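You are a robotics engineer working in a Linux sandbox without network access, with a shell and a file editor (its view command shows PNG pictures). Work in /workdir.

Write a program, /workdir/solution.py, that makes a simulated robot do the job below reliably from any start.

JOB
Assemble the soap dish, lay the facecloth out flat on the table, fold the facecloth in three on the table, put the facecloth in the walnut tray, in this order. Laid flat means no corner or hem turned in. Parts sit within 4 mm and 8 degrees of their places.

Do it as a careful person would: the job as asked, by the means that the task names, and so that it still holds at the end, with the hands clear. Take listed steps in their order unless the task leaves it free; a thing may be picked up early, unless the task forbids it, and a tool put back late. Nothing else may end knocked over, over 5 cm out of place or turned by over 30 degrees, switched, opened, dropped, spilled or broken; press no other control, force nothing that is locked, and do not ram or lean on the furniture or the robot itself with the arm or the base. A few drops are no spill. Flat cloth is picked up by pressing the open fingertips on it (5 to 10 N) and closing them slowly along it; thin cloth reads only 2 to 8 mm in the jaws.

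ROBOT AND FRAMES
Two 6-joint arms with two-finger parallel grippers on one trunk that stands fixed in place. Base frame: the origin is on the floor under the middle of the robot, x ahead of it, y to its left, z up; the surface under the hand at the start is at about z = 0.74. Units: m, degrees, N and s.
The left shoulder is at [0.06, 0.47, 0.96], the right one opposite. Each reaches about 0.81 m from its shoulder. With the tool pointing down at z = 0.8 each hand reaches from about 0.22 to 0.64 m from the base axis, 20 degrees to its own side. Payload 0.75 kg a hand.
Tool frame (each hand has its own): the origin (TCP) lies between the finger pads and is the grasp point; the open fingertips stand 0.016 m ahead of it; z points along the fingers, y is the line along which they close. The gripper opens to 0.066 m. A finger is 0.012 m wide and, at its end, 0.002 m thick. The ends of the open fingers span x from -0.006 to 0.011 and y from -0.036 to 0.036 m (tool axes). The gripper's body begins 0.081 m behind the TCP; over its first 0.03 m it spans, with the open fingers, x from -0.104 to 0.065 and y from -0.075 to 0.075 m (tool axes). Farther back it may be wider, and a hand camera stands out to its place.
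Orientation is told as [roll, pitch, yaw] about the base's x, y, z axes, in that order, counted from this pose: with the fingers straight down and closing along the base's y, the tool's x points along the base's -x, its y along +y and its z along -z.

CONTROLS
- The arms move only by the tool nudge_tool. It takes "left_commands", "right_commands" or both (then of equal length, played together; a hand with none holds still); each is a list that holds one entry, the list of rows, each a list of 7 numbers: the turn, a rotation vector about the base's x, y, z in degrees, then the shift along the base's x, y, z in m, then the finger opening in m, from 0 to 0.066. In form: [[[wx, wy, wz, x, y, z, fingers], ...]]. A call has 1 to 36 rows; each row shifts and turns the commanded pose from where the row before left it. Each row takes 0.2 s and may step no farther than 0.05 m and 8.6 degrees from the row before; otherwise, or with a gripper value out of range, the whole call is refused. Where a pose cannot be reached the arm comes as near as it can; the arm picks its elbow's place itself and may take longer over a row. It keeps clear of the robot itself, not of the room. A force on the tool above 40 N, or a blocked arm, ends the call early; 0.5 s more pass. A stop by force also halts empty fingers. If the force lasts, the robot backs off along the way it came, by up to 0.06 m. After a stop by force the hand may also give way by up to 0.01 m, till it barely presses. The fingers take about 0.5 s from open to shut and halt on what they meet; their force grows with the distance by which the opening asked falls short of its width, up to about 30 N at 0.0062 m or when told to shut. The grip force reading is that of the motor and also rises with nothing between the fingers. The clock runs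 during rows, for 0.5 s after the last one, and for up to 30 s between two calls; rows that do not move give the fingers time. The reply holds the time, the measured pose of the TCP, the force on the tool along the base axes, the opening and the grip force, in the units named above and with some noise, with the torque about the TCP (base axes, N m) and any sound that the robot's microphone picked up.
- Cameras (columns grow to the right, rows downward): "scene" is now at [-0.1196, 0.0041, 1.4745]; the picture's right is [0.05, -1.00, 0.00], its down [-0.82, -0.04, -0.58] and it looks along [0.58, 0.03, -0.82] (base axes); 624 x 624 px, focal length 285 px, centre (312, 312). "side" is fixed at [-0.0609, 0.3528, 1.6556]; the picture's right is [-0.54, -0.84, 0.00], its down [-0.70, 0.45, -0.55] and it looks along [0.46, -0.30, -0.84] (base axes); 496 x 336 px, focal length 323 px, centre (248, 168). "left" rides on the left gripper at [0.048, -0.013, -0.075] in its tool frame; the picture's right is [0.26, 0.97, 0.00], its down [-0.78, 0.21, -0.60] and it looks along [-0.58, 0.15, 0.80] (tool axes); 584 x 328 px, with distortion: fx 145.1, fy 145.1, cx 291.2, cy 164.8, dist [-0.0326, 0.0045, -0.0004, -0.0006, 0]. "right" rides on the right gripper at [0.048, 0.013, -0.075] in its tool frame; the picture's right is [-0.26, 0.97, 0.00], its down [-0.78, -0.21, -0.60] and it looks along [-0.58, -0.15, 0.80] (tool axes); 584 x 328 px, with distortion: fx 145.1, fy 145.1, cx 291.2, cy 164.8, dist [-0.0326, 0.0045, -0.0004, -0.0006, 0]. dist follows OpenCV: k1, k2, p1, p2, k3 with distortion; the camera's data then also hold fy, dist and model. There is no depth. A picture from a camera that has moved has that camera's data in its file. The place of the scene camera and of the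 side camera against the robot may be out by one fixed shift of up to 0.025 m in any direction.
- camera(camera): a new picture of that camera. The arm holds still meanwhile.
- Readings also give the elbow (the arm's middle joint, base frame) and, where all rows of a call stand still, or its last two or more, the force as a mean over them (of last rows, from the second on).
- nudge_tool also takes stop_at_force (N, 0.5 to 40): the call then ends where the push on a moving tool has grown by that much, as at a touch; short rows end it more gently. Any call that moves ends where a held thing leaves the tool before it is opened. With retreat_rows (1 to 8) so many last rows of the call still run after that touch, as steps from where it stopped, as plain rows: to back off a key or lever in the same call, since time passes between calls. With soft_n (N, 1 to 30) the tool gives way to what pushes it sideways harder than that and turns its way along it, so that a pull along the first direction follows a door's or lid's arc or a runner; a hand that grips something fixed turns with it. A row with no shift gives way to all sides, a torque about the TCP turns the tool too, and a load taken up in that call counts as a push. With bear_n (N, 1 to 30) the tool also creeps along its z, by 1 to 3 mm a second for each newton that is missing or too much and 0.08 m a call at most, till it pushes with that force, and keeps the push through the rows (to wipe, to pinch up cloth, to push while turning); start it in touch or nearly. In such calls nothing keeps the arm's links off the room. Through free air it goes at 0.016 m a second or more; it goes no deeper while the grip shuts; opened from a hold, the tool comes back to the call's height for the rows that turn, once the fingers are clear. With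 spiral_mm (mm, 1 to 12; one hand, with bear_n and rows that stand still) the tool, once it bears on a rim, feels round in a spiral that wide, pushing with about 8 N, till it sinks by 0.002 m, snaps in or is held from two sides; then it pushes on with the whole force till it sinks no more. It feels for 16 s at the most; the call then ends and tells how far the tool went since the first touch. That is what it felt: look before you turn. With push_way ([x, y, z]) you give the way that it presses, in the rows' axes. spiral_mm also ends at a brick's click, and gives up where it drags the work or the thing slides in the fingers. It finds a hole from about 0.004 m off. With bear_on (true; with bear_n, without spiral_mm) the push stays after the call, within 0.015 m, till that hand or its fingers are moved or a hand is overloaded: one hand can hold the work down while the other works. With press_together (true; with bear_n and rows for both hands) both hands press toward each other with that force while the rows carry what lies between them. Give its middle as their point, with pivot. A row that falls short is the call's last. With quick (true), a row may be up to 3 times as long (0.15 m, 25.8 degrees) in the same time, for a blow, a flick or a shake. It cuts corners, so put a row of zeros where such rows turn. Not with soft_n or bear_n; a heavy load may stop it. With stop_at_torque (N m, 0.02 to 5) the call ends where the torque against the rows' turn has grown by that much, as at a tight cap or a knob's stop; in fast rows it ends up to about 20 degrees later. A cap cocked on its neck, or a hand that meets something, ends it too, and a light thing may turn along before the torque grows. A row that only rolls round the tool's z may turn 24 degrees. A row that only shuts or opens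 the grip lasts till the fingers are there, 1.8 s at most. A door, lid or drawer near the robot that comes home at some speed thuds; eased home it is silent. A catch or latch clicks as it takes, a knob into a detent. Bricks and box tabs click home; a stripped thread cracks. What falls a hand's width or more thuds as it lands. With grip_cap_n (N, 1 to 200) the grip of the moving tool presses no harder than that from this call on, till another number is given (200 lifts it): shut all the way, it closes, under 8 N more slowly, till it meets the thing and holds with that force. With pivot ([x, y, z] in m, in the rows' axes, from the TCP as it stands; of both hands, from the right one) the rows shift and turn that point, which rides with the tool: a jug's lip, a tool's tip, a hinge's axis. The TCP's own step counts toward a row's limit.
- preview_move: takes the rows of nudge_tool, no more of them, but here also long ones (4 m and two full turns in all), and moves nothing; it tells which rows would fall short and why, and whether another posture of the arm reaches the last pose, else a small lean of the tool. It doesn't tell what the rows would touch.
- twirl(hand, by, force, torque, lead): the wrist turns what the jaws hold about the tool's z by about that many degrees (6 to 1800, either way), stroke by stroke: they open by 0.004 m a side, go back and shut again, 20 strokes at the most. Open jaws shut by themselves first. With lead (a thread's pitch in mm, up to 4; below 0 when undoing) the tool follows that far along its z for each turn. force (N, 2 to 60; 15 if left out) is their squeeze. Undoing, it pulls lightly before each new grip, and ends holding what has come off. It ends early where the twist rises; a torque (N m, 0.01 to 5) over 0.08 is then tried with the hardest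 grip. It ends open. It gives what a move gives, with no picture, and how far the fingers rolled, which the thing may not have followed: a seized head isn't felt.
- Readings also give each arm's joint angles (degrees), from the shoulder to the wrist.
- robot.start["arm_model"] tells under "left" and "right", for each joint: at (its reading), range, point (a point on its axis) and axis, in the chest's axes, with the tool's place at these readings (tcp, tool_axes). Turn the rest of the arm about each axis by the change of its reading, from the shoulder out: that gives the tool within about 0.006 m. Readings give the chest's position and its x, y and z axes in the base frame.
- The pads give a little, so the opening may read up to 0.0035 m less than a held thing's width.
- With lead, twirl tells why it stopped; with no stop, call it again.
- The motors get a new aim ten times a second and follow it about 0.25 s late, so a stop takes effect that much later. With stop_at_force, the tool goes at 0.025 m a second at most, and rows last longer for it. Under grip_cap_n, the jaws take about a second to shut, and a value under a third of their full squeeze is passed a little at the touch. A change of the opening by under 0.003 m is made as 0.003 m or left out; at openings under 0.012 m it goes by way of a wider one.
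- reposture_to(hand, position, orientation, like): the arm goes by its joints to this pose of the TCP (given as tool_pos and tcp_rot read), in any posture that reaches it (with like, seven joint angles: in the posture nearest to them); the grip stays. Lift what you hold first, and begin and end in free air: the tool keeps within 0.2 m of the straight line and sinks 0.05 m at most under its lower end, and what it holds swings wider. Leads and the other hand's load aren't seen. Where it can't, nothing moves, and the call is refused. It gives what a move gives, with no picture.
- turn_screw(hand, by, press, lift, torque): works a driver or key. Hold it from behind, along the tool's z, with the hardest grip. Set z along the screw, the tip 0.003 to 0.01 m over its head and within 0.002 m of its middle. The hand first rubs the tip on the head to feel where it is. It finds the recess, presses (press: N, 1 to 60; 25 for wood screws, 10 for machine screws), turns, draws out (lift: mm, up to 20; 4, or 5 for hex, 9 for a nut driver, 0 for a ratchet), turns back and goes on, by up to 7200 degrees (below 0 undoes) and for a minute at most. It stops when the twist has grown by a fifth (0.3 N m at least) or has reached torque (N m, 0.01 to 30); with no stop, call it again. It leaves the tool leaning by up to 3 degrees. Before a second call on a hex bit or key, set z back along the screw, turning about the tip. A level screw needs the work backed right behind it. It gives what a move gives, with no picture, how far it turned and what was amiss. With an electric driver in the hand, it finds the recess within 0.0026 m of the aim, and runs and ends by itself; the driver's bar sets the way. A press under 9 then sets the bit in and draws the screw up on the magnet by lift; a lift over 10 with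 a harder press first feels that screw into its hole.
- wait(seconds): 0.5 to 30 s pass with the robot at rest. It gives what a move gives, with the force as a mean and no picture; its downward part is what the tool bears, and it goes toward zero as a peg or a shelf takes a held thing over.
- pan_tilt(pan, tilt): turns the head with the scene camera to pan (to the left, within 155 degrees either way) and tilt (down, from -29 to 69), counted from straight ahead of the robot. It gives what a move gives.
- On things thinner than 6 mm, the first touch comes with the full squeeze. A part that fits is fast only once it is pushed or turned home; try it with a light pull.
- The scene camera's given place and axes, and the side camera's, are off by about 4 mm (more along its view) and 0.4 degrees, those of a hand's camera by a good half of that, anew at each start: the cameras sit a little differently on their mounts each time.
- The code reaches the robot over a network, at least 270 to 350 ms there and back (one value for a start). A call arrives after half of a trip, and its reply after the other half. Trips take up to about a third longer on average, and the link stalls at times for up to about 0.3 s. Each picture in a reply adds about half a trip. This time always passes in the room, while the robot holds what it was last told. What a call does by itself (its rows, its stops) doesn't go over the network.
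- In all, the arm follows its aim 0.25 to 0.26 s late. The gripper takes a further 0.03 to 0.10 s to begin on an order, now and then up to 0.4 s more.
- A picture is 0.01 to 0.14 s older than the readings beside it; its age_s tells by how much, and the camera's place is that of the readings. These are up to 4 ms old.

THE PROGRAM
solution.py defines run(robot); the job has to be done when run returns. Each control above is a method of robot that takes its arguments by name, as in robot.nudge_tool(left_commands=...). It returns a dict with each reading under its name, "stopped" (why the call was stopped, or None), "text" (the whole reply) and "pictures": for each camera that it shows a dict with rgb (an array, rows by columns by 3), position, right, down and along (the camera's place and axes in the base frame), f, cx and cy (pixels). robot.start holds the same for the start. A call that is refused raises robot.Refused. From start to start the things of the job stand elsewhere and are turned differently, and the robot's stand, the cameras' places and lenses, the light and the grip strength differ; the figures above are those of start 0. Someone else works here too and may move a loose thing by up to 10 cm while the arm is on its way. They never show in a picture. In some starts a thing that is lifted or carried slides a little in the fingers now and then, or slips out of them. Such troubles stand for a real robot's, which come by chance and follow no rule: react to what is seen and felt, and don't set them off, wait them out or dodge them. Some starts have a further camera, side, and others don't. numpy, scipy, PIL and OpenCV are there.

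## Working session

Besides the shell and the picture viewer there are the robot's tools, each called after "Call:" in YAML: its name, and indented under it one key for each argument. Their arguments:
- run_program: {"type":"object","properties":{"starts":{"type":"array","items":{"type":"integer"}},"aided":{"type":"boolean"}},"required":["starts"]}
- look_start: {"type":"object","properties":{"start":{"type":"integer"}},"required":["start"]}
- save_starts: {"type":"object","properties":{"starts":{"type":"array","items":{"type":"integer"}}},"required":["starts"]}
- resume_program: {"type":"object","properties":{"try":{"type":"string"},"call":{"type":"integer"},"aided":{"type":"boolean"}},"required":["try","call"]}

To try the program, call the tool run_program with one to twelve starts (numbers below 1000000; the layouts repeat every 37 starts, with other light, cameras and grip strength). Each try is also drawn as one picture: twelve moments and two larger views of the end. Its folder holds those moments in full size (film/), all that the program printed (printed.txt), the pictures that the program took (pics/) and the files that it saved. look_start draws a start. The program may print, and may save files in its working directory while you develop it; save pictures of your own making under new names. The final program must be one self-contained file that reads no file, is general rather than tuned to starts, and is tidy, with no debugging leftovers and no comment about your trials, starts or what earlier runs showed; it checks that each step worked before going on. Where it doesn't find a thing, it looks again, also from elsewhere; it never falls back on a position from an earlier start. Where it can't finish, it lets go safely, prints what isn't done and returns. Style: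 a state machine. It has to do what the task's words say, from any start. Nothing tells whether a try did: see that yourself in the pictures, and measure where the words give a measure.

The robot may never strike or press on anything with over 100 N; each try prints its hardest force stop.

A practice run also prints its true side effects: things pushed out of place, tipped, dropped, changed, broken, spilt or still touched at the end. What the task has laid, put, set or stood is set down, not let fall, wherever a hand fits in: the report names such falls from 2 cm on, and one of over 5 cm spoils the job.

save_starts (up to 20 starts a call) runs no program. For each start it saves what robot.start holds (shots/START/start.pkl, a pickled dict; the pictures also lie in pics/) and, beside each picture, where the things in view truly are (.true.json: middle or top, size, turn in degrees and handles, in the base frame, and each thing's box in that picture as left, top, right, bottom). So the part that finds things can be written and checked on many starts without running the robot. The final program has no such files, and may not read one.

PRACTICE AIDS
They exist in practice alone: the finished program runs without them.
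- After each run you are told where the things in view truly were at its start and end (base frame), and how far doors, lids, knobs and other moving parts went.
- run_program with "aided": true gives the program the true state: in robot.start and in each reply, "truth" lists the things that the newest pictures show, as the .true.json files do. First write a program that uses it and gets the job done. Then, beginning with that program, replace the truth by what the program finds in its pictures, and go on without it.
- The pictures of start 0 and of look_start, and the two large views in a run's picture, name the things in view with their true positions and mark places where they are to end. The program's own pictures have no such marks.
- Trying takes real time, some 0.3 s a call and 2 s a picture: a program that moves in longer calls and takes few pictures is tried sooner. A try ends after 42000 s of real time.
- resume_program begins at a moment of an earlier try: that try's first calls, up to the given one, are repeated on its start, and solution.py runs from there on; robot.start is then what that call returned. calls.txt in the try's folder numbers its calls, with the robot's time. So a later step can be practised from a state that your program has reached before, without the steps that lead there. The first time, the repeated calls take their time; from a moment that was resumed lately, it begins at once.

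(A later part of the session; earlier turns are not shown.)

View /workdir/view/sheet0.png

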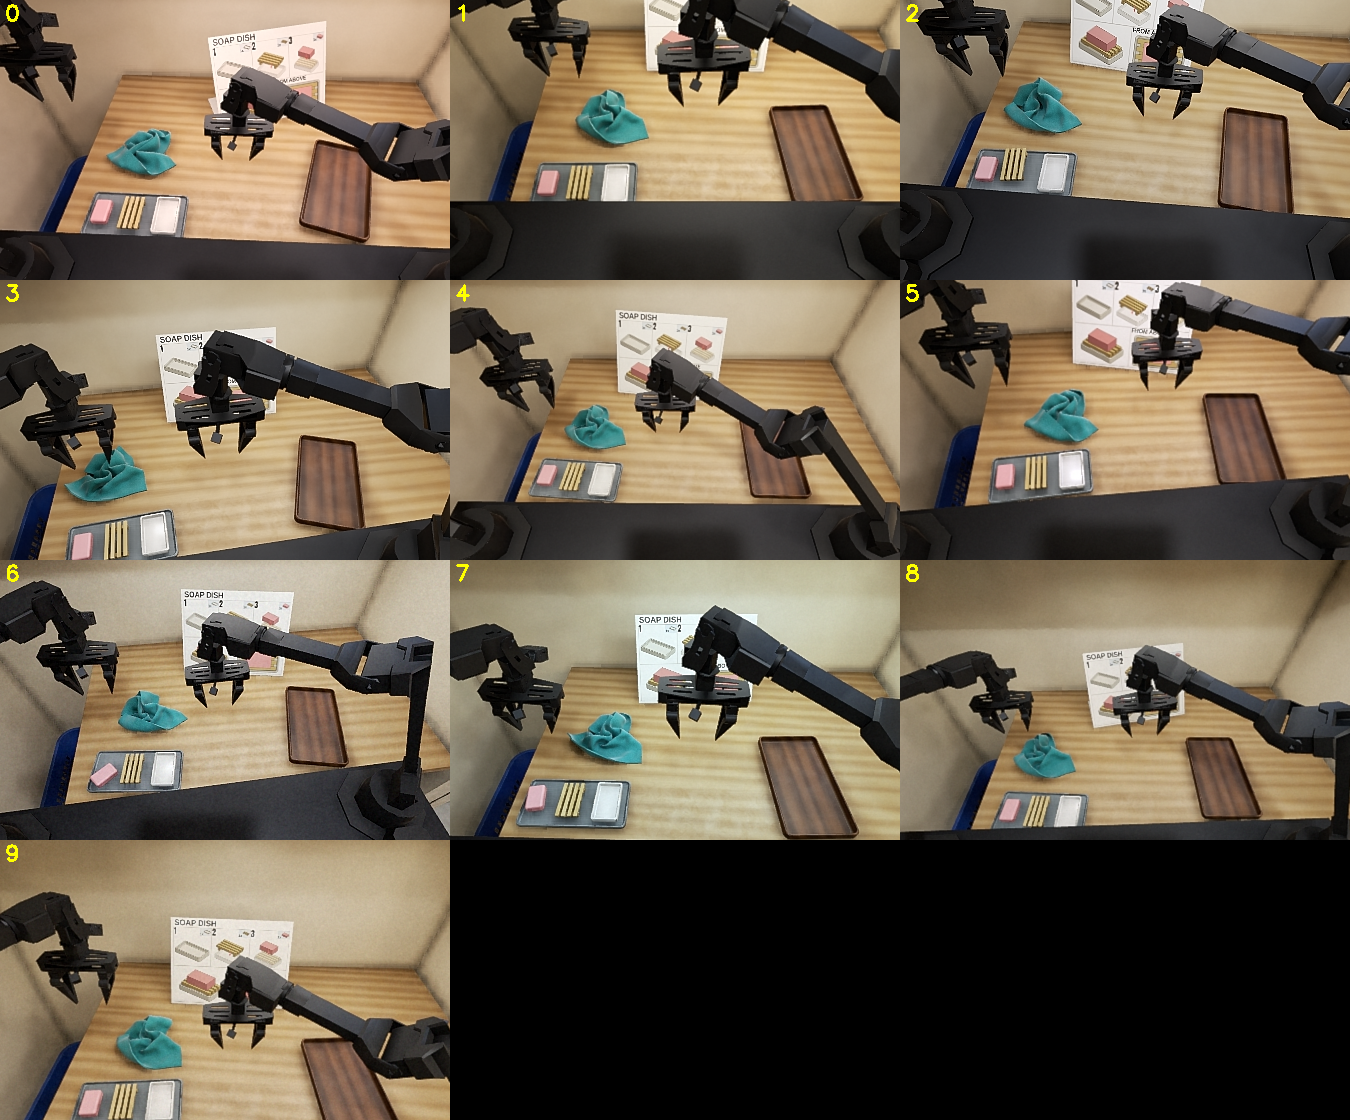

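View /workdir/view/sheet1.png

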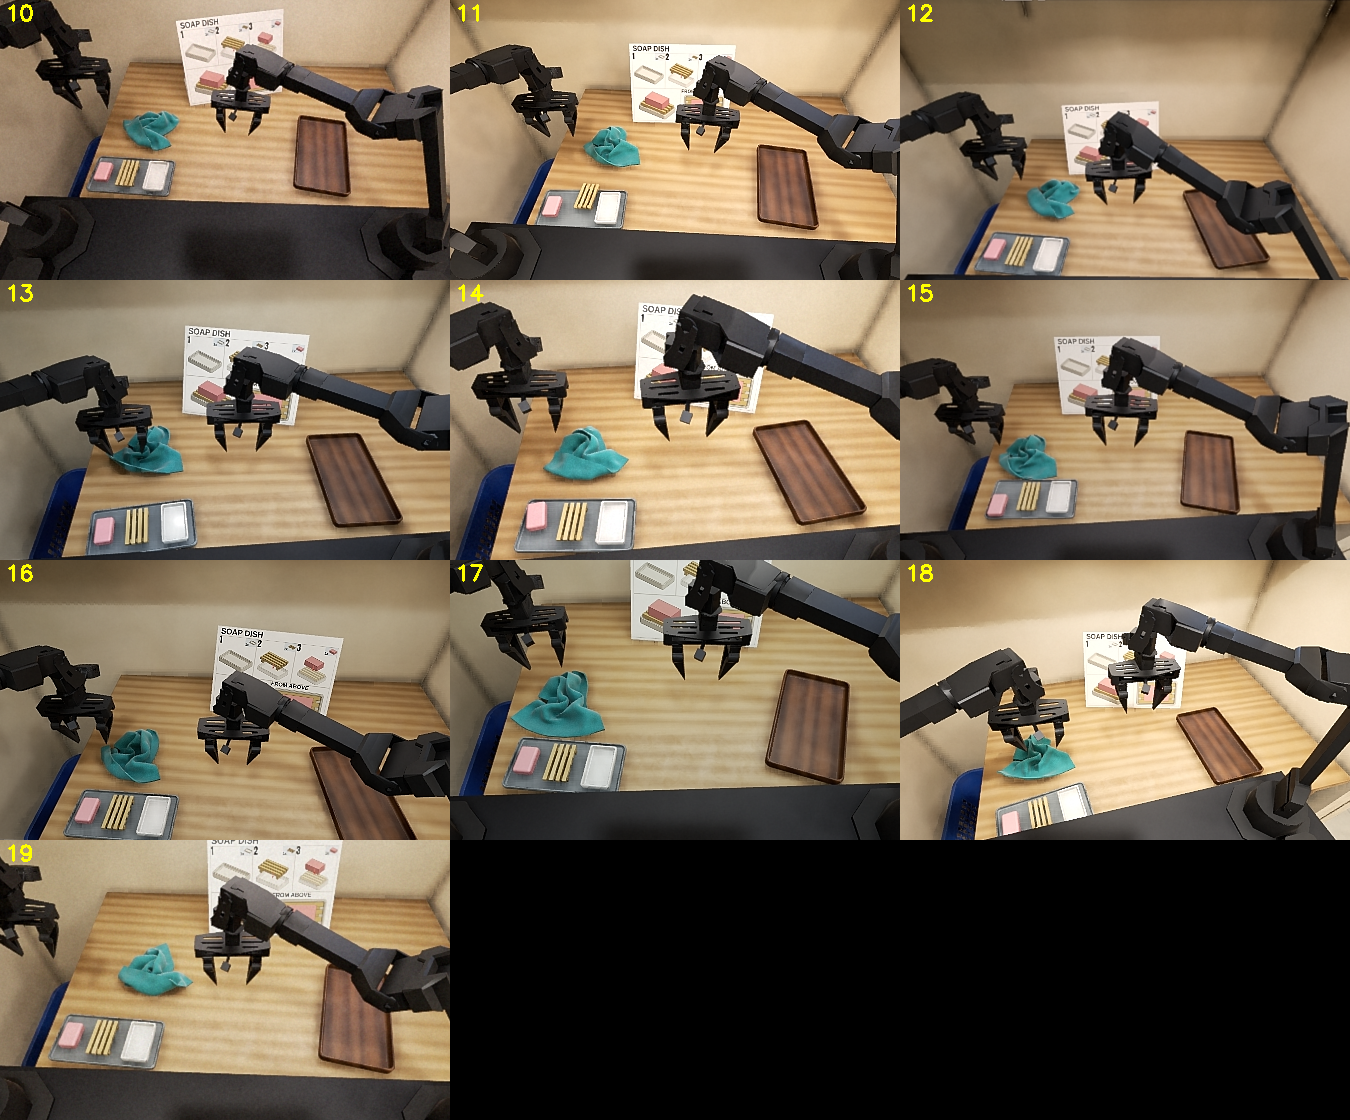

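```bash
cd /workdir; python3 -c "
import pickle, json
import numpy as np
for i in range(40):
    s=pickle.load(open(f'shots/{i}/start.pkl','rb'))
    t=json.load(open(f'shots/{i}/pics/000_scene.true.json'))
    d={}
    for th in t['things']: d.setdefault(th['name'],th)
    f=lambda n: ('%.3f %.3f %4d'%(*(d[n].get('centre',d[n].get('top'))[:2]),d[n].get('yaw',0))) if n in d else 'none'
    print(i, len(s['pictures']), s['pictures']['scene']['f'],'|', ' | '.join(f(n) for n in ['china soap dish','bamboo soap rack','pink rose soap','grey soap tray','facecloth','walnut tray','table']), [k for k in d if k not in ['china soap dish','bamboo soap rack','pink rose soap','grey soap tray','facecloth','walnut tray','table']])
"
```

```text
0 4 285.4 | 0.283 0.198   -1 | 0.284 0.298   -1 | 0.285 0.386   -1 | 0.284 0.286  -91 | 0.536 0.316    0 | 0.416 -0.320   74 | 0.588 -0.128   90 []
1 4 290.0 | 0.271 0.165    0 | 0.271 0.265    0 | 0.270 0.353    0 | 0.271 0.253  -90 | 0.524 0.217    0 | 0.386 -0.408   92 | 0.588 -0.178   90 []
2 4 293.7 | 0.286 0.238    2 | 0.300 0.353 -173 | 0.280 0.426    2 | 0.283 0.326  -88 | 0.541 0.340    0 | 0.387 -0.327   83 | 0.588 -0.129   90 []
3 4 293.9 | 0.289 0.099    3 | 0.283 0.199    3 | 0.278 0.287    3 | 0.284 0.187  -87 | 0.533 0.240    0 | 0.397 -0.441   69 | 0.588 -0.229   90 []
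4 4 245.3 | 0.298 0.232   -4 | 0.305 0.331   -4 | 0.311 0.419   -4 | 0.304 0.319  -94 | 0.539 0.309    0 | 0.412 -0.357   89 | 0.588 -0.129   90 []
5 4 287.4 | 0.304 0.111    2 | 0.300 0.211    2 | 0.297 0.299    2 | 0.300 0.199  -88 | 0.521 0.145    0 | 0.384 -0.415   85 | 0.588 -0.229   90 []
6 4 251.9 | 0.294 0.104   -7 | 0.307 0.203   -7 | 0.296 0.290  129 | 0.305 0.192  -97 | 0.548 0.168    0 | 0.411 -0.438   76 | 0.588 -0.229   90 []
7 4 303.2 | 0.324 0.190    0 | 0.324 0.290    0 | 0.329 0.388   10 | 0.324 0.278  -90 | 0.581 0.227    0 | 0.409 -0.364   92 | 0.588 -0.178   90 []
8 4 239.8 | 0.255 0.154   -5 | 0.263 0.254   -5 | 0.270 0.342   -5 | 0.262 0.242  -95 | 0.506 0.290    0 | 0.395 -0.378   88 | 0.538 -0.178   90 []
9 4 296.6 | 0.308 0.200    5 | 0.299 0.299    5 | 0.292 0.387    5 | 0.300 0.287  -85 | 0.532 0.285    0 | 0.382 -0.323   95 | 0.588 -0.128   90 []
10 4 234.7 | 0.311 0.252   -3 | 0.315 0.352   -3 | 0.319 0.440   -3 | 0.315 0.340  -93 | 0.543 0.315    0 | 0.439 -0.351   80 | 0.588 -0.129   90 []
11 4 248.4 | 0.293 0.243    2 | 0.333 0.325   -2 | 0.285 0.431    2 | 0.289 0.331  -88 | 0.588 0.295    0 | 0.435 -0.373   83 | 0.588 -0.128   90 []
12 4 234.6 | 0.285 0.244   -5 | 0.294 0.344   -5 | 0.301 0.432   -5 | 0.293 0.332  -95 | 0.553 0.287    0 | 0.427 -0.375   99 | 0.588 -0.129   90 []
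13 4 294.9 | 0.295 0.114    5 | 0.287 0.214    5 | 0.279 0.302    5 | 0.287 0.202  -85 | 0.582 0.212    0 | 0.424 -0.421   89 | 0.588 -0.229   90 []
14 4 315.7 | 0.291 0.114   -5 | 0.300 0.214   -5 | 0.326 0.307    7 | 0.299 0.202  -95 | 0.533 0.204    0 | 0.420 -0.433   96 | 0.588 -0.229   90 []
15 4 244.5 | 0.313 0.167   -3 | 0.318 0.267   -3 | 0.292 0.364   -3 | 0.318 0.255  -93 | 0.504 0.310    0 | 0.407 -0.371   75 | 0.588 -0.178   90 []
16 4 297.8 | 0.302 0.210   -2 | 0.305 0.310   -2 | 0.308 0.398   -2 | 0.305 0.298  -92 | 0.531 0.329    0 | 0.416 -0.363   97 | 0.588 -0.128   90 []
17 4 317.0 | 0.283 0.174   -7 | 0.295 0.274   -7 | 0.306 0.361   -7 | 0.293 0.262  -97 | 0.503 0.297    0 | 0.409 -0.395   69 | 0.588 -0.178   90 []
18 4 241.3 | 0.264 0.059    7 | 0.252 0.158    7 | 0.241 0.246    7 | 0.253 0.147  -83 | 0.494 0.168    0 | 0.396 -0.516   92 | 0.538 -0.279   90 []
19 4 299.4 | 0.298 0.241   -3 | 0.304 0.341   -3 | 0.309 0.429   -3 | 0.303 0.329  -93 | 0.555 0.246    0 | 0.419 -0.367   78 | 0.588 -0.129   90 []
20 4 247.6 | 0.274 0.134   -1 | 0.275 0.234   -1 | 0.276 0.322   -1 | 0.275 0.222  -91 | 0.549 0.227    0 | 0.391 -0.420   97 | 0.588 -0.228   90 []
21 4 252.2 | 0.318 0.230    7 | 0.305 0.329    7 | 0.294 0.416    7 | 0.307 0.317  -83 | 0.537 0.339    0 | 0.409 -0.352   88 | 0.588 -0.129   90 []
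22 4 233.4 | 0.275 0.233   -6 | 0.285 0.332   -6 | 0.294 0.420   -6 | 0.284 0.320  -96 | 0.518 0.364    0 | 0.442 -0.384   72 | 0.588 -0.129   90 []
23 4 286.7 | 0.313 0.199   -3 | 0.318 0.299   -3 | 0.323 0.387   -3 | 0.318 0.287  -93 | 0.524 0.362    0 | 0.403 -0.355   67 | 0.588 -0.128   90 []
24 4 253.7 | 0.283 0.199   -3 | 0.289 0.299   -3 | 0.294 0.387   -3 | 0.288 0.287  -93 | 0.562 0.260    0 | 0.431 -0.372  102 | 0.588 -0.178   90 []
25 4 289.5 | 0.281 0.136   -3 | 0.287 0.236   -3 | 0.292 0.324   -3 | 0.286 0.224  -93 | 0.561 0.236    0 | 0.434 -0.423   95 | 0.588 -0.229   90 []
26 4 260.3 | 0.306 0.197    2 | 0.302 0.297    2 | 0.298 0.385    2 | 0.302 0.285  -88 | 0.533 0.270    0 | 0.389 -0.384  104 | 0.588 -0.178   90 []
27 4 264.4 | 0.257 0.184    4 | 0.250 0.284    4 | 0.243 0.371    4 | 0.251 0.272  -86 | 0.517 0.257    0 | 0.400 -0.416   66 | 0.538 -0.178   90 []
28 4 314.4 | 0.279 0.226    0 | 0.280 0.326    0 | 0.280 0.414    0 | 0.280 0.314  -90 | 0.537 0.338    0 | 0.449 -0.358   91 | 0.588 -0.129   90 []
29 4 315.2 | 0.314 0.250    6 | 0.304 0.349    6 | 0.295 0.437    6 | 0.305 0.337  -84 | 0.529 0.305    0 | 0.420 -0.356   81 | 0.588 -0.129   90 []
30 4 267.1 | 0.317 0.227    0 | 0.317 0.327    0 | 0.316 0.415    0 | 0.317 0.315  -90 | 0.510 0.358    0 | 0.407 -0.363   70 | 0.588 -0.129   90 []
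31 4 232.9 | 0.320 0.240    6 | 0.310 0.339    6 | 0.301 0.427    6 | 0.311 0.327  -84 | 0.561 0.348    0 | 0.424 -0.380   92 | 0.588 -0.129   90 []
32 4 302.9 | 0.316 0.147    1 | 0.315 0.247    1 | 0.323 0.337  174 | 0.315 0.235  -89 | 0.540 0.291    0 | 0.422 -0.424  100 | 0.588 -0.178   90 []
33 4 235.6 | 0.301 0.122   -3 | 0.306 0.222   -3 | 0.311 0.310   -3 | 0.306 0.210  -93 | 0.575 0.230    0 | 0.387 -0.428   88 | 0.588 -0.229   90 []
34 4 243.9 | 0.280 0.247   -5 | 0.289 0.346   -5 | 0.265 0.428  177 | 0.288 0.334  -95 | 0.567 0.328    0 | 0.394 -0.366   98 | 0.588 -0.129   90 []
35 4 245.0 | 0.289 0.205   -2 | 0.300 0.311    7 | 0.306 0.400   -8 | 0.292 0.293  -92 | 0.504 0.297    0 | 0.415 -0.338   83 | 0.588 -0.128   90 []
36 4 262.7 | 0.316 0.133    2 | 0.312 0.233    2 | 0.329 0.307  173 | 0.313 0.221  -88 | 0.533 0.188    0 | 0.400 -0.416   99 | 0.588 -0.228   90 []
37 4 268.3 | 0.283 0.198   -1 | 0.284 0.298   -1 | 0.285 0.386   -1 | 0.284 0.286  -91 | 0.536 0.316    0 | 0.416 -0.320   74 | 0.588 -0.128   90 []
38 4 253.9 | 0.271 0.165    0 | 0.271 0.265    0 | 0.270 0.353    0 | 0.271 0.253  -90 | 0.524 0.217    0 | 0.386 -0.408   92 | 0.588 -0.178   90 []
39 4 260.5 | 0.286 0.238    2 | 0.300 0.353 -173 | 0.280 0.426    2 | 0.283 0.326  -88 | 0.541 0.340    0 | 0.387 -0.327   83 | 0.588 -0.129   90 []
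```

```bash
cd /workdir; python3 -c "
import pickle, json, cv2
import numpy as np
s=pickle.load(open('shots/0/start.pkl','rb'))
a=cv2.resize(s['pictures']['side']['rgb'][0:130,160:300],None,fx=5,fy=5,interpolation=cv2.INTER_CUBIC)
b=cv2.resize(s['pictures']['right']['rgb'][198:328,230:390][::-1,::-1],None,fx=5,fy=5,interpolation=cv2.INTER_CUBIC)
cv2.imwrite('view/a.png',np.hstack([a,b])[:,:,::-1])
s=pickle.load(open('shots/17/start.pkl','rb'))
a=cv2.resize(s['pictures']['scene']['rgb'][220:360,130:290],None,fx=5,fy=5,interpolation=cv2.INTER_CUBIC)
b=cv2.resize(s['pictures']['left']['rgb'][0:140,200:360],None,fx=5,fy=5,interpolation=cv2.INTER_CUBIC)
cv2.imwrite('view/b.png',np.hstack([a,b])[:,:,::-1])
"; grep -h -o '"own_corners.*"lies_open": [0-9.]*' shots/*/pics/000_scene.true.json | head -8
```

```text
"own_corners": [[0.64, 0.279, 0.753], [0.553, 0.354, 0.742], [0.555, 0.388, 0.756], [0.485, 0.198, 0.743]], "lies_open": 0.35
"own_corners": [[0.64, 0.216, 0.746], [0.529, 0.264, 0.743], [0.527, 0.277, 0.759], [0.442, 0.08, 0.743]], "lies_open": 0.35
"own_corners": [[0.633, 0.241, 0.743], [0.566, 0.35, 0.743], [0.601, 0.373, 0.763], [0.461, 0.221, 0.743]], "lies_open": 0.34
"own_corners": [[0.707, 0.278, 0.743], [0.597, 0.341, 0.743], [0.595, 0.371, 0.762], [0.503, 0.163, 0.743]], "lies_open": 0.36
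"own_corners": [[0.647, 0.232, 0.746], [0.579, 0.329, 0.743], [0.599, 0.366, 0.759], [0.474, 0.187, 0.743]], "lies_open": 0.36
"own_corners": [[0.692, 0.181, 0.747], [0.6, 0.258, 0.743], [0.561, 0.345, 0.768], [0.486, 0.093, 0.744]], "lies_open": 0.36
"own_corners": [[0.655, 0.192, 0.743], [0.536, 0.243, 0.743], [0.547, 0.284, 0.759], [0.506, 0.071, 0.743]], "lies_open": 0.34
"own_corners": [[0.614, 0.284, 0.746], [0.521, 0.359, 0.743], [0.519, 0.373, 0.759], [0.408, 0.185, 0.744]], "lies_open": 0.35
```

View /workdir/view/a.png

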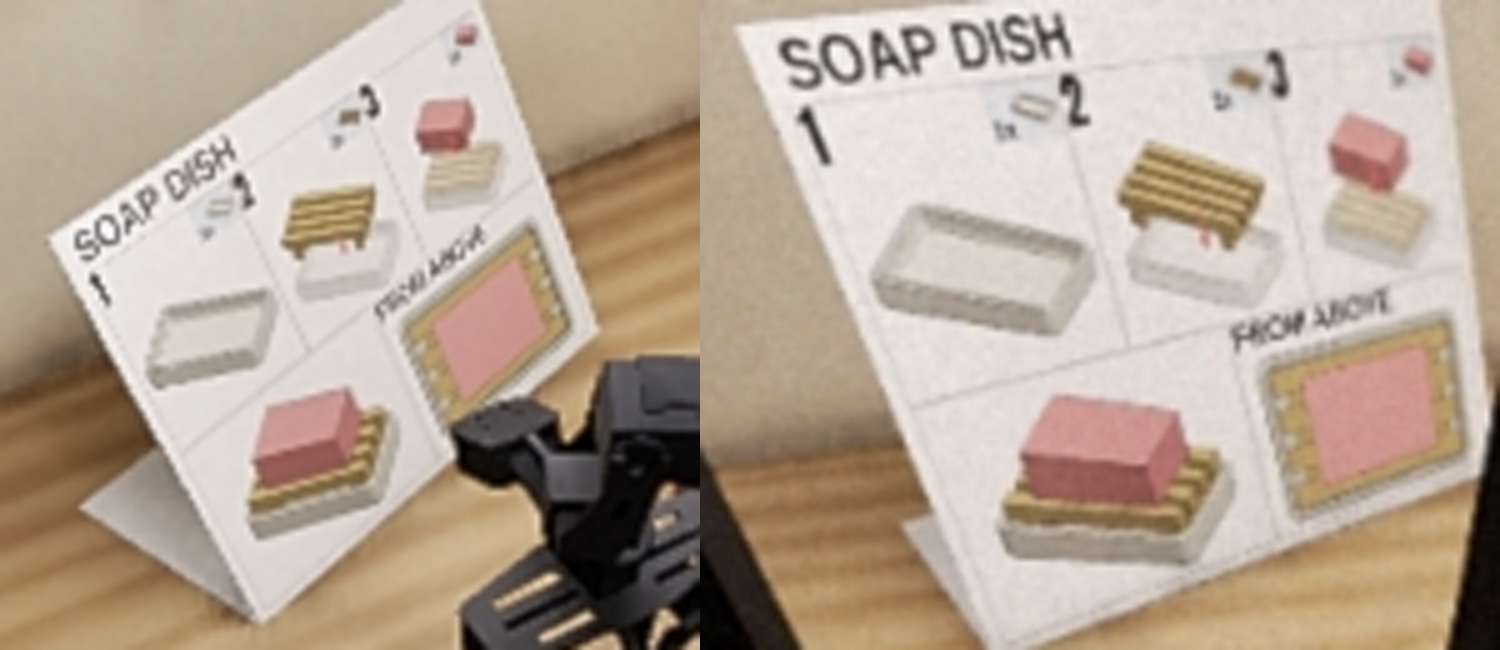

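View /workdir/view/b.png

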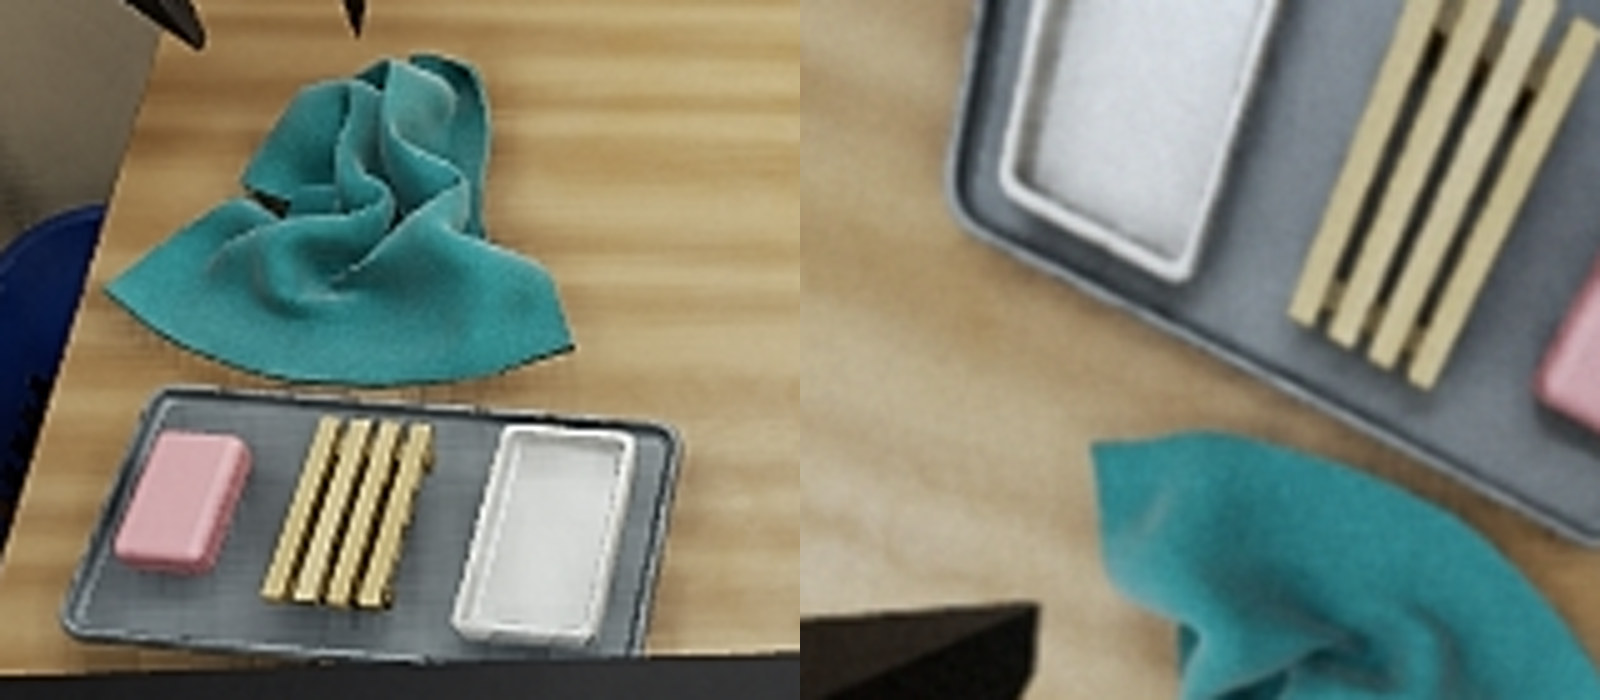

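```bash
cd /workdir; cat > dev/util.py <<'E'
import pickle, json, cv2, numpy as np
def load(i): return pickle.load(open(f'/workdir/shots/{i}/start.pkl','rb'))
def truth(i):
    d={}
    for c in ['scene','side','left','right']:
        try: t=json.load(open(f'/workdir/shots/{i}/pics/000_{c}.true.json'))
        except Exception: continue
        for th in t['things']: d.setdefault(th['name'],th)
    return d
def project(p,P):
    P=np.asarray(P,float); d=P-np.asarray(p['position'])
    z=d@np.asarray(p['along']); x=d@np.asarray(p['right'])/z; y=d@np.asarray(p['down'])/z
    if 'dist' in p:
        k1,k2,p1,p2,k3=p['dist']; r2=x*x+y*y; g=1+k1*r2+k2*r2*r2+k3*r2**3
        x,y=x*g+2*p1*x*y+p2*(r2+2*x*x), y*g+p1*(r2+2*y*y)+2*p2*x*y
    return np.stack([p['f']*x+p['cx'],p.get('fy',p['f'])*y+p['cy']],-1)
def ortho(p,x0,x1,y0,y1,z,res):
    xs=np.arange(x1,x0,-res); ys=np.arange(y1,y0,-res)
    X,Y=np.meshgrid(xs,ys,indexing='ij')
    uv=project(p,np.stack([X,Y,np.full_like(X,z)],-1)).astype(np.float32)
    return cv2.remap(p['rgb'],uv[...,0]-0.5,uv[...,1]-0.5,cv2.INTER_CUBIC)
E
python3 -c "
import sys; sys.path.insert(0,'dev')
from util import *
for k in range(2):
  ims=[]
  for i in range(k*20,k*20+20):
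    s=load(i); t=truth(i); c=t['facecloth']['centre']
    im=ortho(s['pictures']['scene'],c[0]-.16,c[0]+.16,c[1]-.16,c[1]+.16,0.75,0.001)[:320,:320].copy()
    for j,q in enumerate(t['facecloth']['own_corners']):
        pt=(int((c[1]+.16-q[1])*1000),int((c[0]+.16-q[0])*1000))
        cv2.circle(im,pt,3,(255,0,0),-1); cv2.putText(im,'%d:%d'%(j,(q[2]-.74)*1000),pt,0,0.4,(255,0,0),1)
    cv2.putText(im,str(i),(5,20),0,0.7,(255,255,0),2)
    ims.append(im)
  g=np.vstack([np.hstack(ims[r*5:r*5+5]) for r in range(4)])
  cv2.imwrite(f'view/sheet{k}.png',g[:,:,::-1])
"
```

```text
(no output)
```

View /workdir/view/sheet0.png

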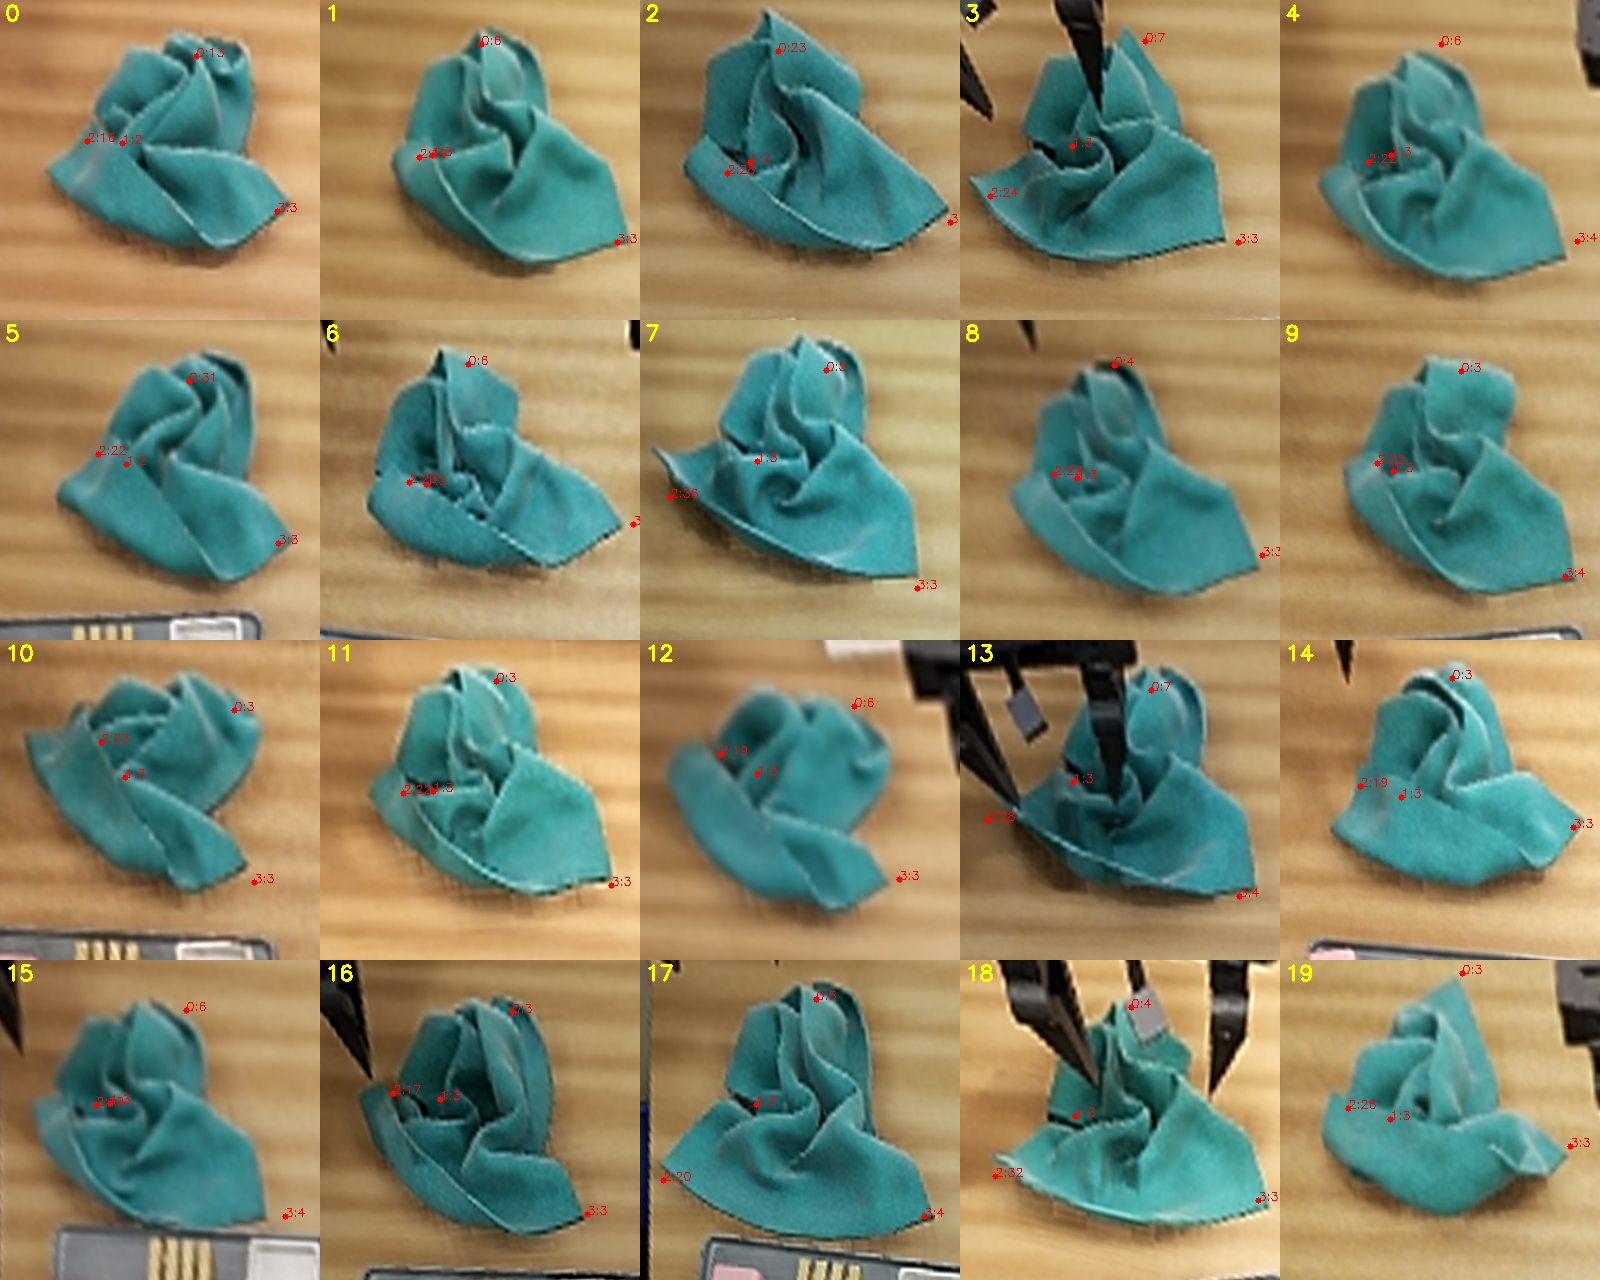

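View /workdir/view/sheet1.png

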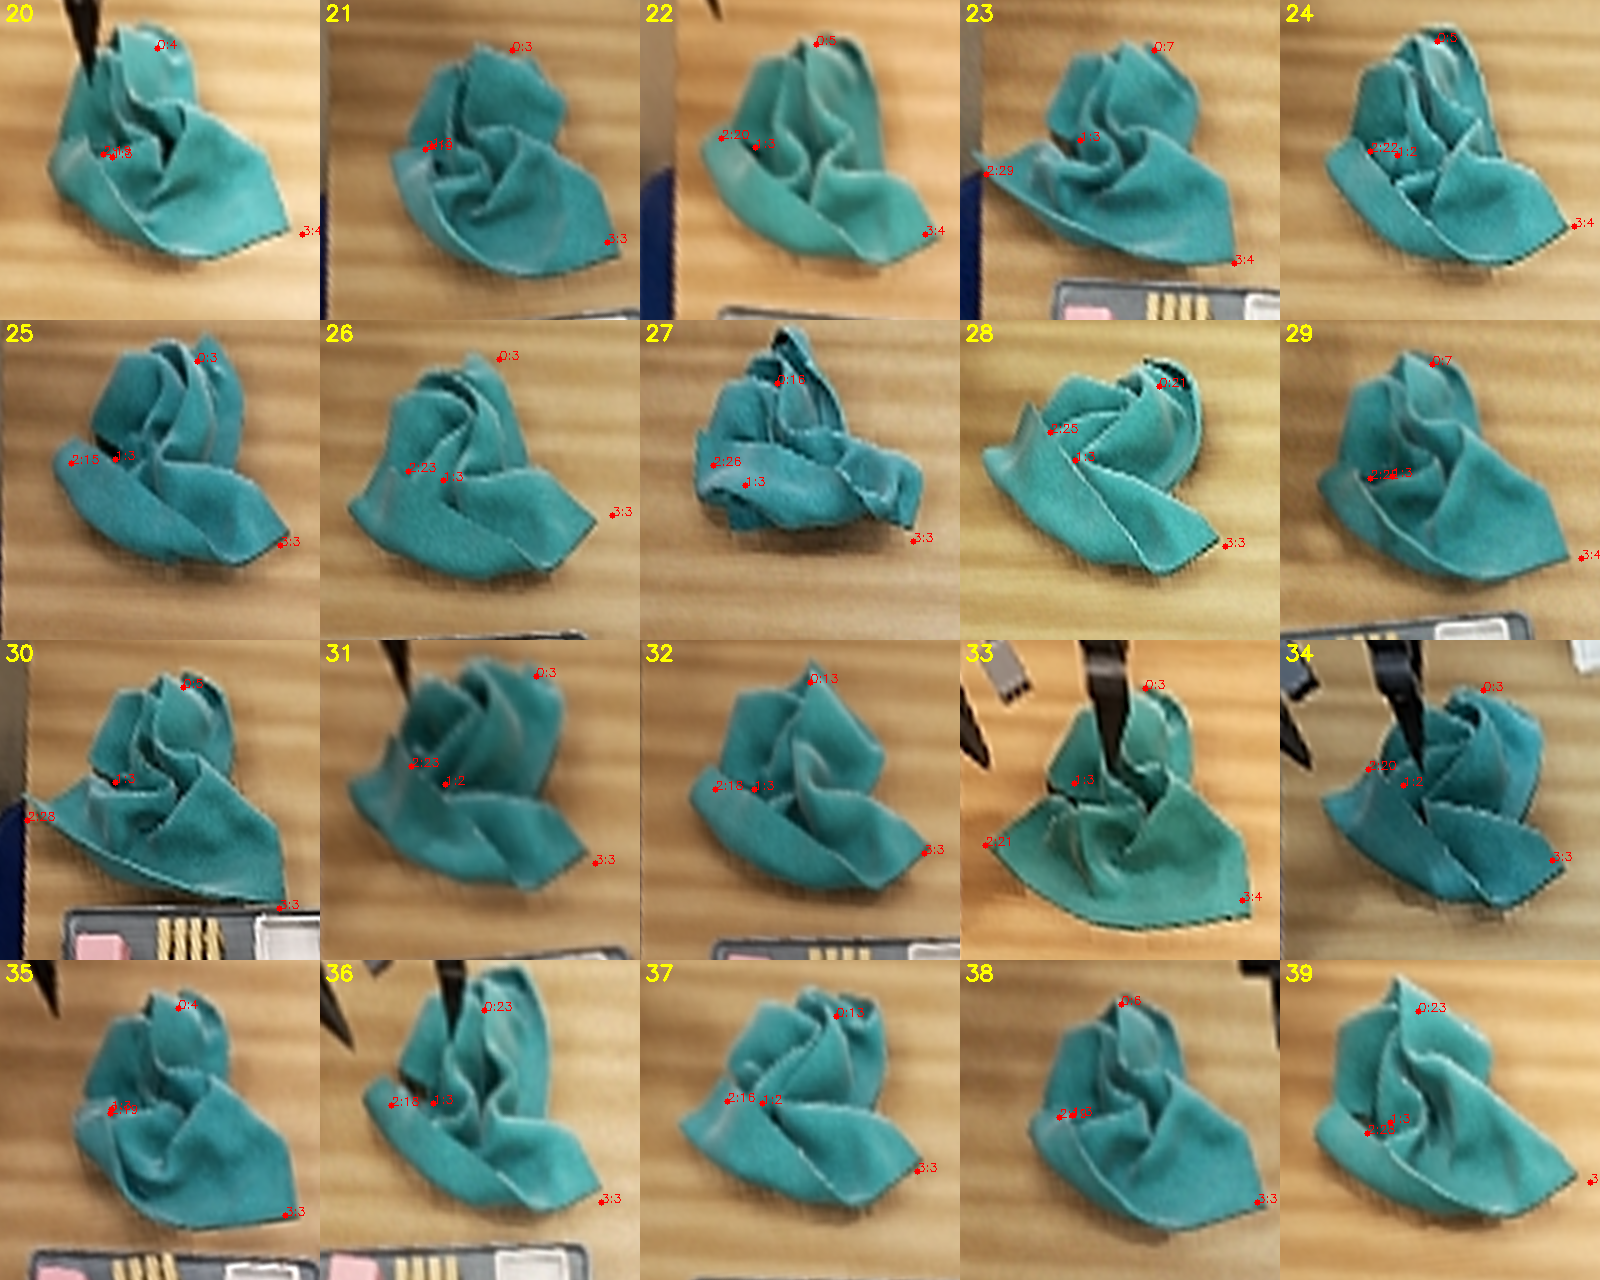

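```bash
cd /workdir; cat > solution.py <<'E'
import os, sys, time, pickle
import numpy as np
def show(tag, r):
    print(tag, 't', r['t'], 'stop', r['stopped'], list(r['pictures'].keys()))
    for h in ('left','right'):
        print('   ', h, r[h+'_tool_pos'], r[h+'_tcp_rot'], r[h+'_force'], r[h+'_grip_width'], r[h+'_gripper_force'], r[h+'_joint angles'])
def run(robot):
    print(os.getcwd(), os.listdir('.'), os.path.exists('/workdir/dev/util.py'), [a for a in dir(robot) if a[0]!='_'])
    show('start', robot.start)
    z=[0,0,0,0,0,0,0.066]
    t=time.time()
    r=robot.nudge_tool(left_commands=[[z]*2], right_commands=[[z]*2]); show('zero',r); print(r['text'], time.time()-t)
    r=robot.nudge_tool(right_commands=[[[0,0,0,0,-0.04,0.01,0.066]]*10]); show('right away',r); print(time.time()-t)
    r=robot.nudge_tool(left_commands=[[[0,0,0,-0.01,-0.012,-0.02,0.066]]*10]); show('left down',r); print(time.time()-t)
    r=robot.nudge_tool(left_commands=[[z]*2]); show('zero',r)
    r=robot.nudge_tool(left_commands=[[z]*2]); show('zero',r)
    for i in range(6):
        r=robot.nudge_tool(left_commands=[[[0,0,0,0.002,0,0,0.066]]]); show('x+2',r)
    for i in range(6):
        r=robot.nudge_tool(left_commands=[[[0,0,0,-0.002,0,0,0.066]]]); show('x-2',r)
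    print(time.time()-t)
    r=robot.camera(camera='left'); print(r['text']); print(r.get('truth'))
    print(time.time()-t)
    r=robot.camera(camera='scene')
    print(time.time()-t)
    r=robot.preview_move(left_commands=[[[0,0,0,0.3,-0.3,0,0.066]]]); print(r)
E
```

```text
(no output)
```

Call:
run_program:
  starts: [0]
  aided: true

```text
start 0: the program ran to its end; ended at 23 s after 20 calls; force stops 0; side effects: none; picture: runs/003_start0/film.png
truly, at the start (base frame, m): china soap dish middle [0.283, 0.198, 0.755], turned -1.0 degrees; bamboo soap rack middle [0.284, 0.298, 0.756], turned -1.0 degrees; pink rose soap middle [0.285, 0.386, 0.758], turned -1.0 degrees; facecloth middle [0.536, 0.316, 0.757], its own corners [[0.64, 0.279, 0.753], [0.553, 0.354, 0.742], [0.555, 0.388, 0.756], [0.485, 0.198, 0.743]], 35% lying open; table top [0.588, -0.128, 0.74], turned 90.0 degrees; walnut tray top [0.416, -0.32, 0.746], turned 74.0 degrees; grey soap tray middle [0.284, 0.286, 0.746], turned -91.0 degrees; walnut tray middle [0.416, -0.32, 0.753], turned -106.0 degrees
truly, at the end (base frame, m): china soap dish middle [0.283, 0.198, 0.755], turned -1.0 degrees; bamboo soap rack middle [0.284, 0.298, 0.756], turned -1.0 degrees; pink rose soap middle [0.285, 0.386, 0.758], turned -1.0 degrees; facecloth middle [0.536, 0.316, 0.757], its own corners [[0.64, 0.279, 0.753], [0.553, 0.354, 0.742], [0.555, 0.388, 0.756], [0.485, 0.198, 0.743]], 35% lying open; table top [0.588, -0.128, 0.74], turned 90.0 degrees; walnut tray top [0.416, -0.32, 0.746], turned 74.0 degrees; grey soap tray middle [0.284, 0.286, 0.746], turned -91.0 degrees; walnut tray middle [0.416, -0.32, 0.753], turned -106.0 degrees
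86, 0.758], 'size': [0.074, 0.046, 0.024], 'yaw': -1.0, 'tilt': 0, 'foot_top_z': [0.746, 0.77]}, {'name': 'facecloth', 'centre': [0.536, 0.316, 0.757], 'corners': [[0.433, 0.272, 0.759], [0.485, 0.198, 0.743], [0.64, 0.279, 0.753], [0.509, 0.437, 0.751]], 'top_z': 0.79, 'own_corners': [[0.64, 0.279, 0.753], [0.553, 0.354, 0.742], [0.555, 0.388, 0.756], [0.485, 0.198, 0.743]], 'lies_open': 0.35}, {'name': 'table', 'top': [0.588, -0.128, 0.74], 'size': [1.253, 0.8], 'yaw': 90.0}, {'name': 'walnut tray', 'top': [0.416, -0.32, 0.746], 'size': [0.174, 0.334], 'yaw': 74.0}, {'name': 'grey soap tray', 'centre': [0.284, 0.286, 0.746], 'size': [0.29, 0.15, 0.013], 'yaw': -91.0, 'tilt': 0, 'foot_top_z': [0.74, 0.753]}, {'name': 'walnut tray', 'centre': [0.416, -0.32, 0.753], 'size': [0.19, 0.35, 0.026], 'yaw': -106.0, 'tilt': 0, 'foot_top_z': [0.74, 0.766]}]
14.60411810874939
15.423406839370728
{'stopped': None, 'text': 'left hand would fall short: row 1 (row 1: joint 2 at its end (1 is at the shoulder); short by 0.124 m and 0.0 degrees; no clear posture reaches the last pose from here)', 'left hand would fall short': 'row 1 (row 1: joint 2 at its end (1 is at the shoulder); short by 0.124 m and 0.0 degrees; no clear posture reaches the last pose from here)', 'truth': [{'name': 'china soap dish', 'centre': [0.283, 0.198, 0.755], 'size': [0.118, 0.07, 0.018], 'yaw': -1.0, 'tilt': 0, 'foot_top_z': [0.746, 0.764]}, {'name': 'bamboo soap rack', 'centre': [0.284, 0.298, 0.756], 'size': [0.105, 0.058, 0.021], 'yaw': -1.0, 'tilt': 0, 'foot_top_z': [0.746, 0.767]}, {'name': 'pink rose soap', 'centre': [0.285, 0.386, 0.758], 'size': [0.074, 0.046, 0.024], 'yaw': -1.0, 'tilt': 0, 'foot_top_z': [0.746, 0.77]}, {'name': 'facecloth', 'centre': [0.536, 0.316, 0.757], 'corners': [[0.433, 0.272,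 0.759], [0.485, 0.198, 0.743], [0.64, 0.279, 0.753], [0.509, 0.437, 0.751]], 'top_z': 0.79, 'own_corners': [[0.64, 0.279, 0.753], [0.553, 0.354, 0.742], [0.555, 0.388, 0.756], [0.485, 0.198, 0.743]], 'lies_open': 0.35}, {'name': 'table', 'top': [0.588, -0.128, 0.74], 'size': [1.253, 0.8], 'yaw': 90.0}, {'name': 'walnut tray', 'top': [0.416, -0.32, 0.746], 'size': [0.174, 0.334], 'yaw': 74.0}, {'name': 'grey soap tray', 'centre': [0.284, 0.286, 0.746], 'size': [0.29, 0.15, 0.013], 'yaw': -91.0, 'tilt': 0, 'foot_top_z': [0.74, 0.753]}, {'name': 'walnut tray', 'centre': [0.416, -0.32, 0.753], 'size': [0.19, 0.35, 0.026], 'yaw': -106.0, 'tilt': 0, 'foot_top_z': [0.74, 0.766]}], 'pictures': {}}
```

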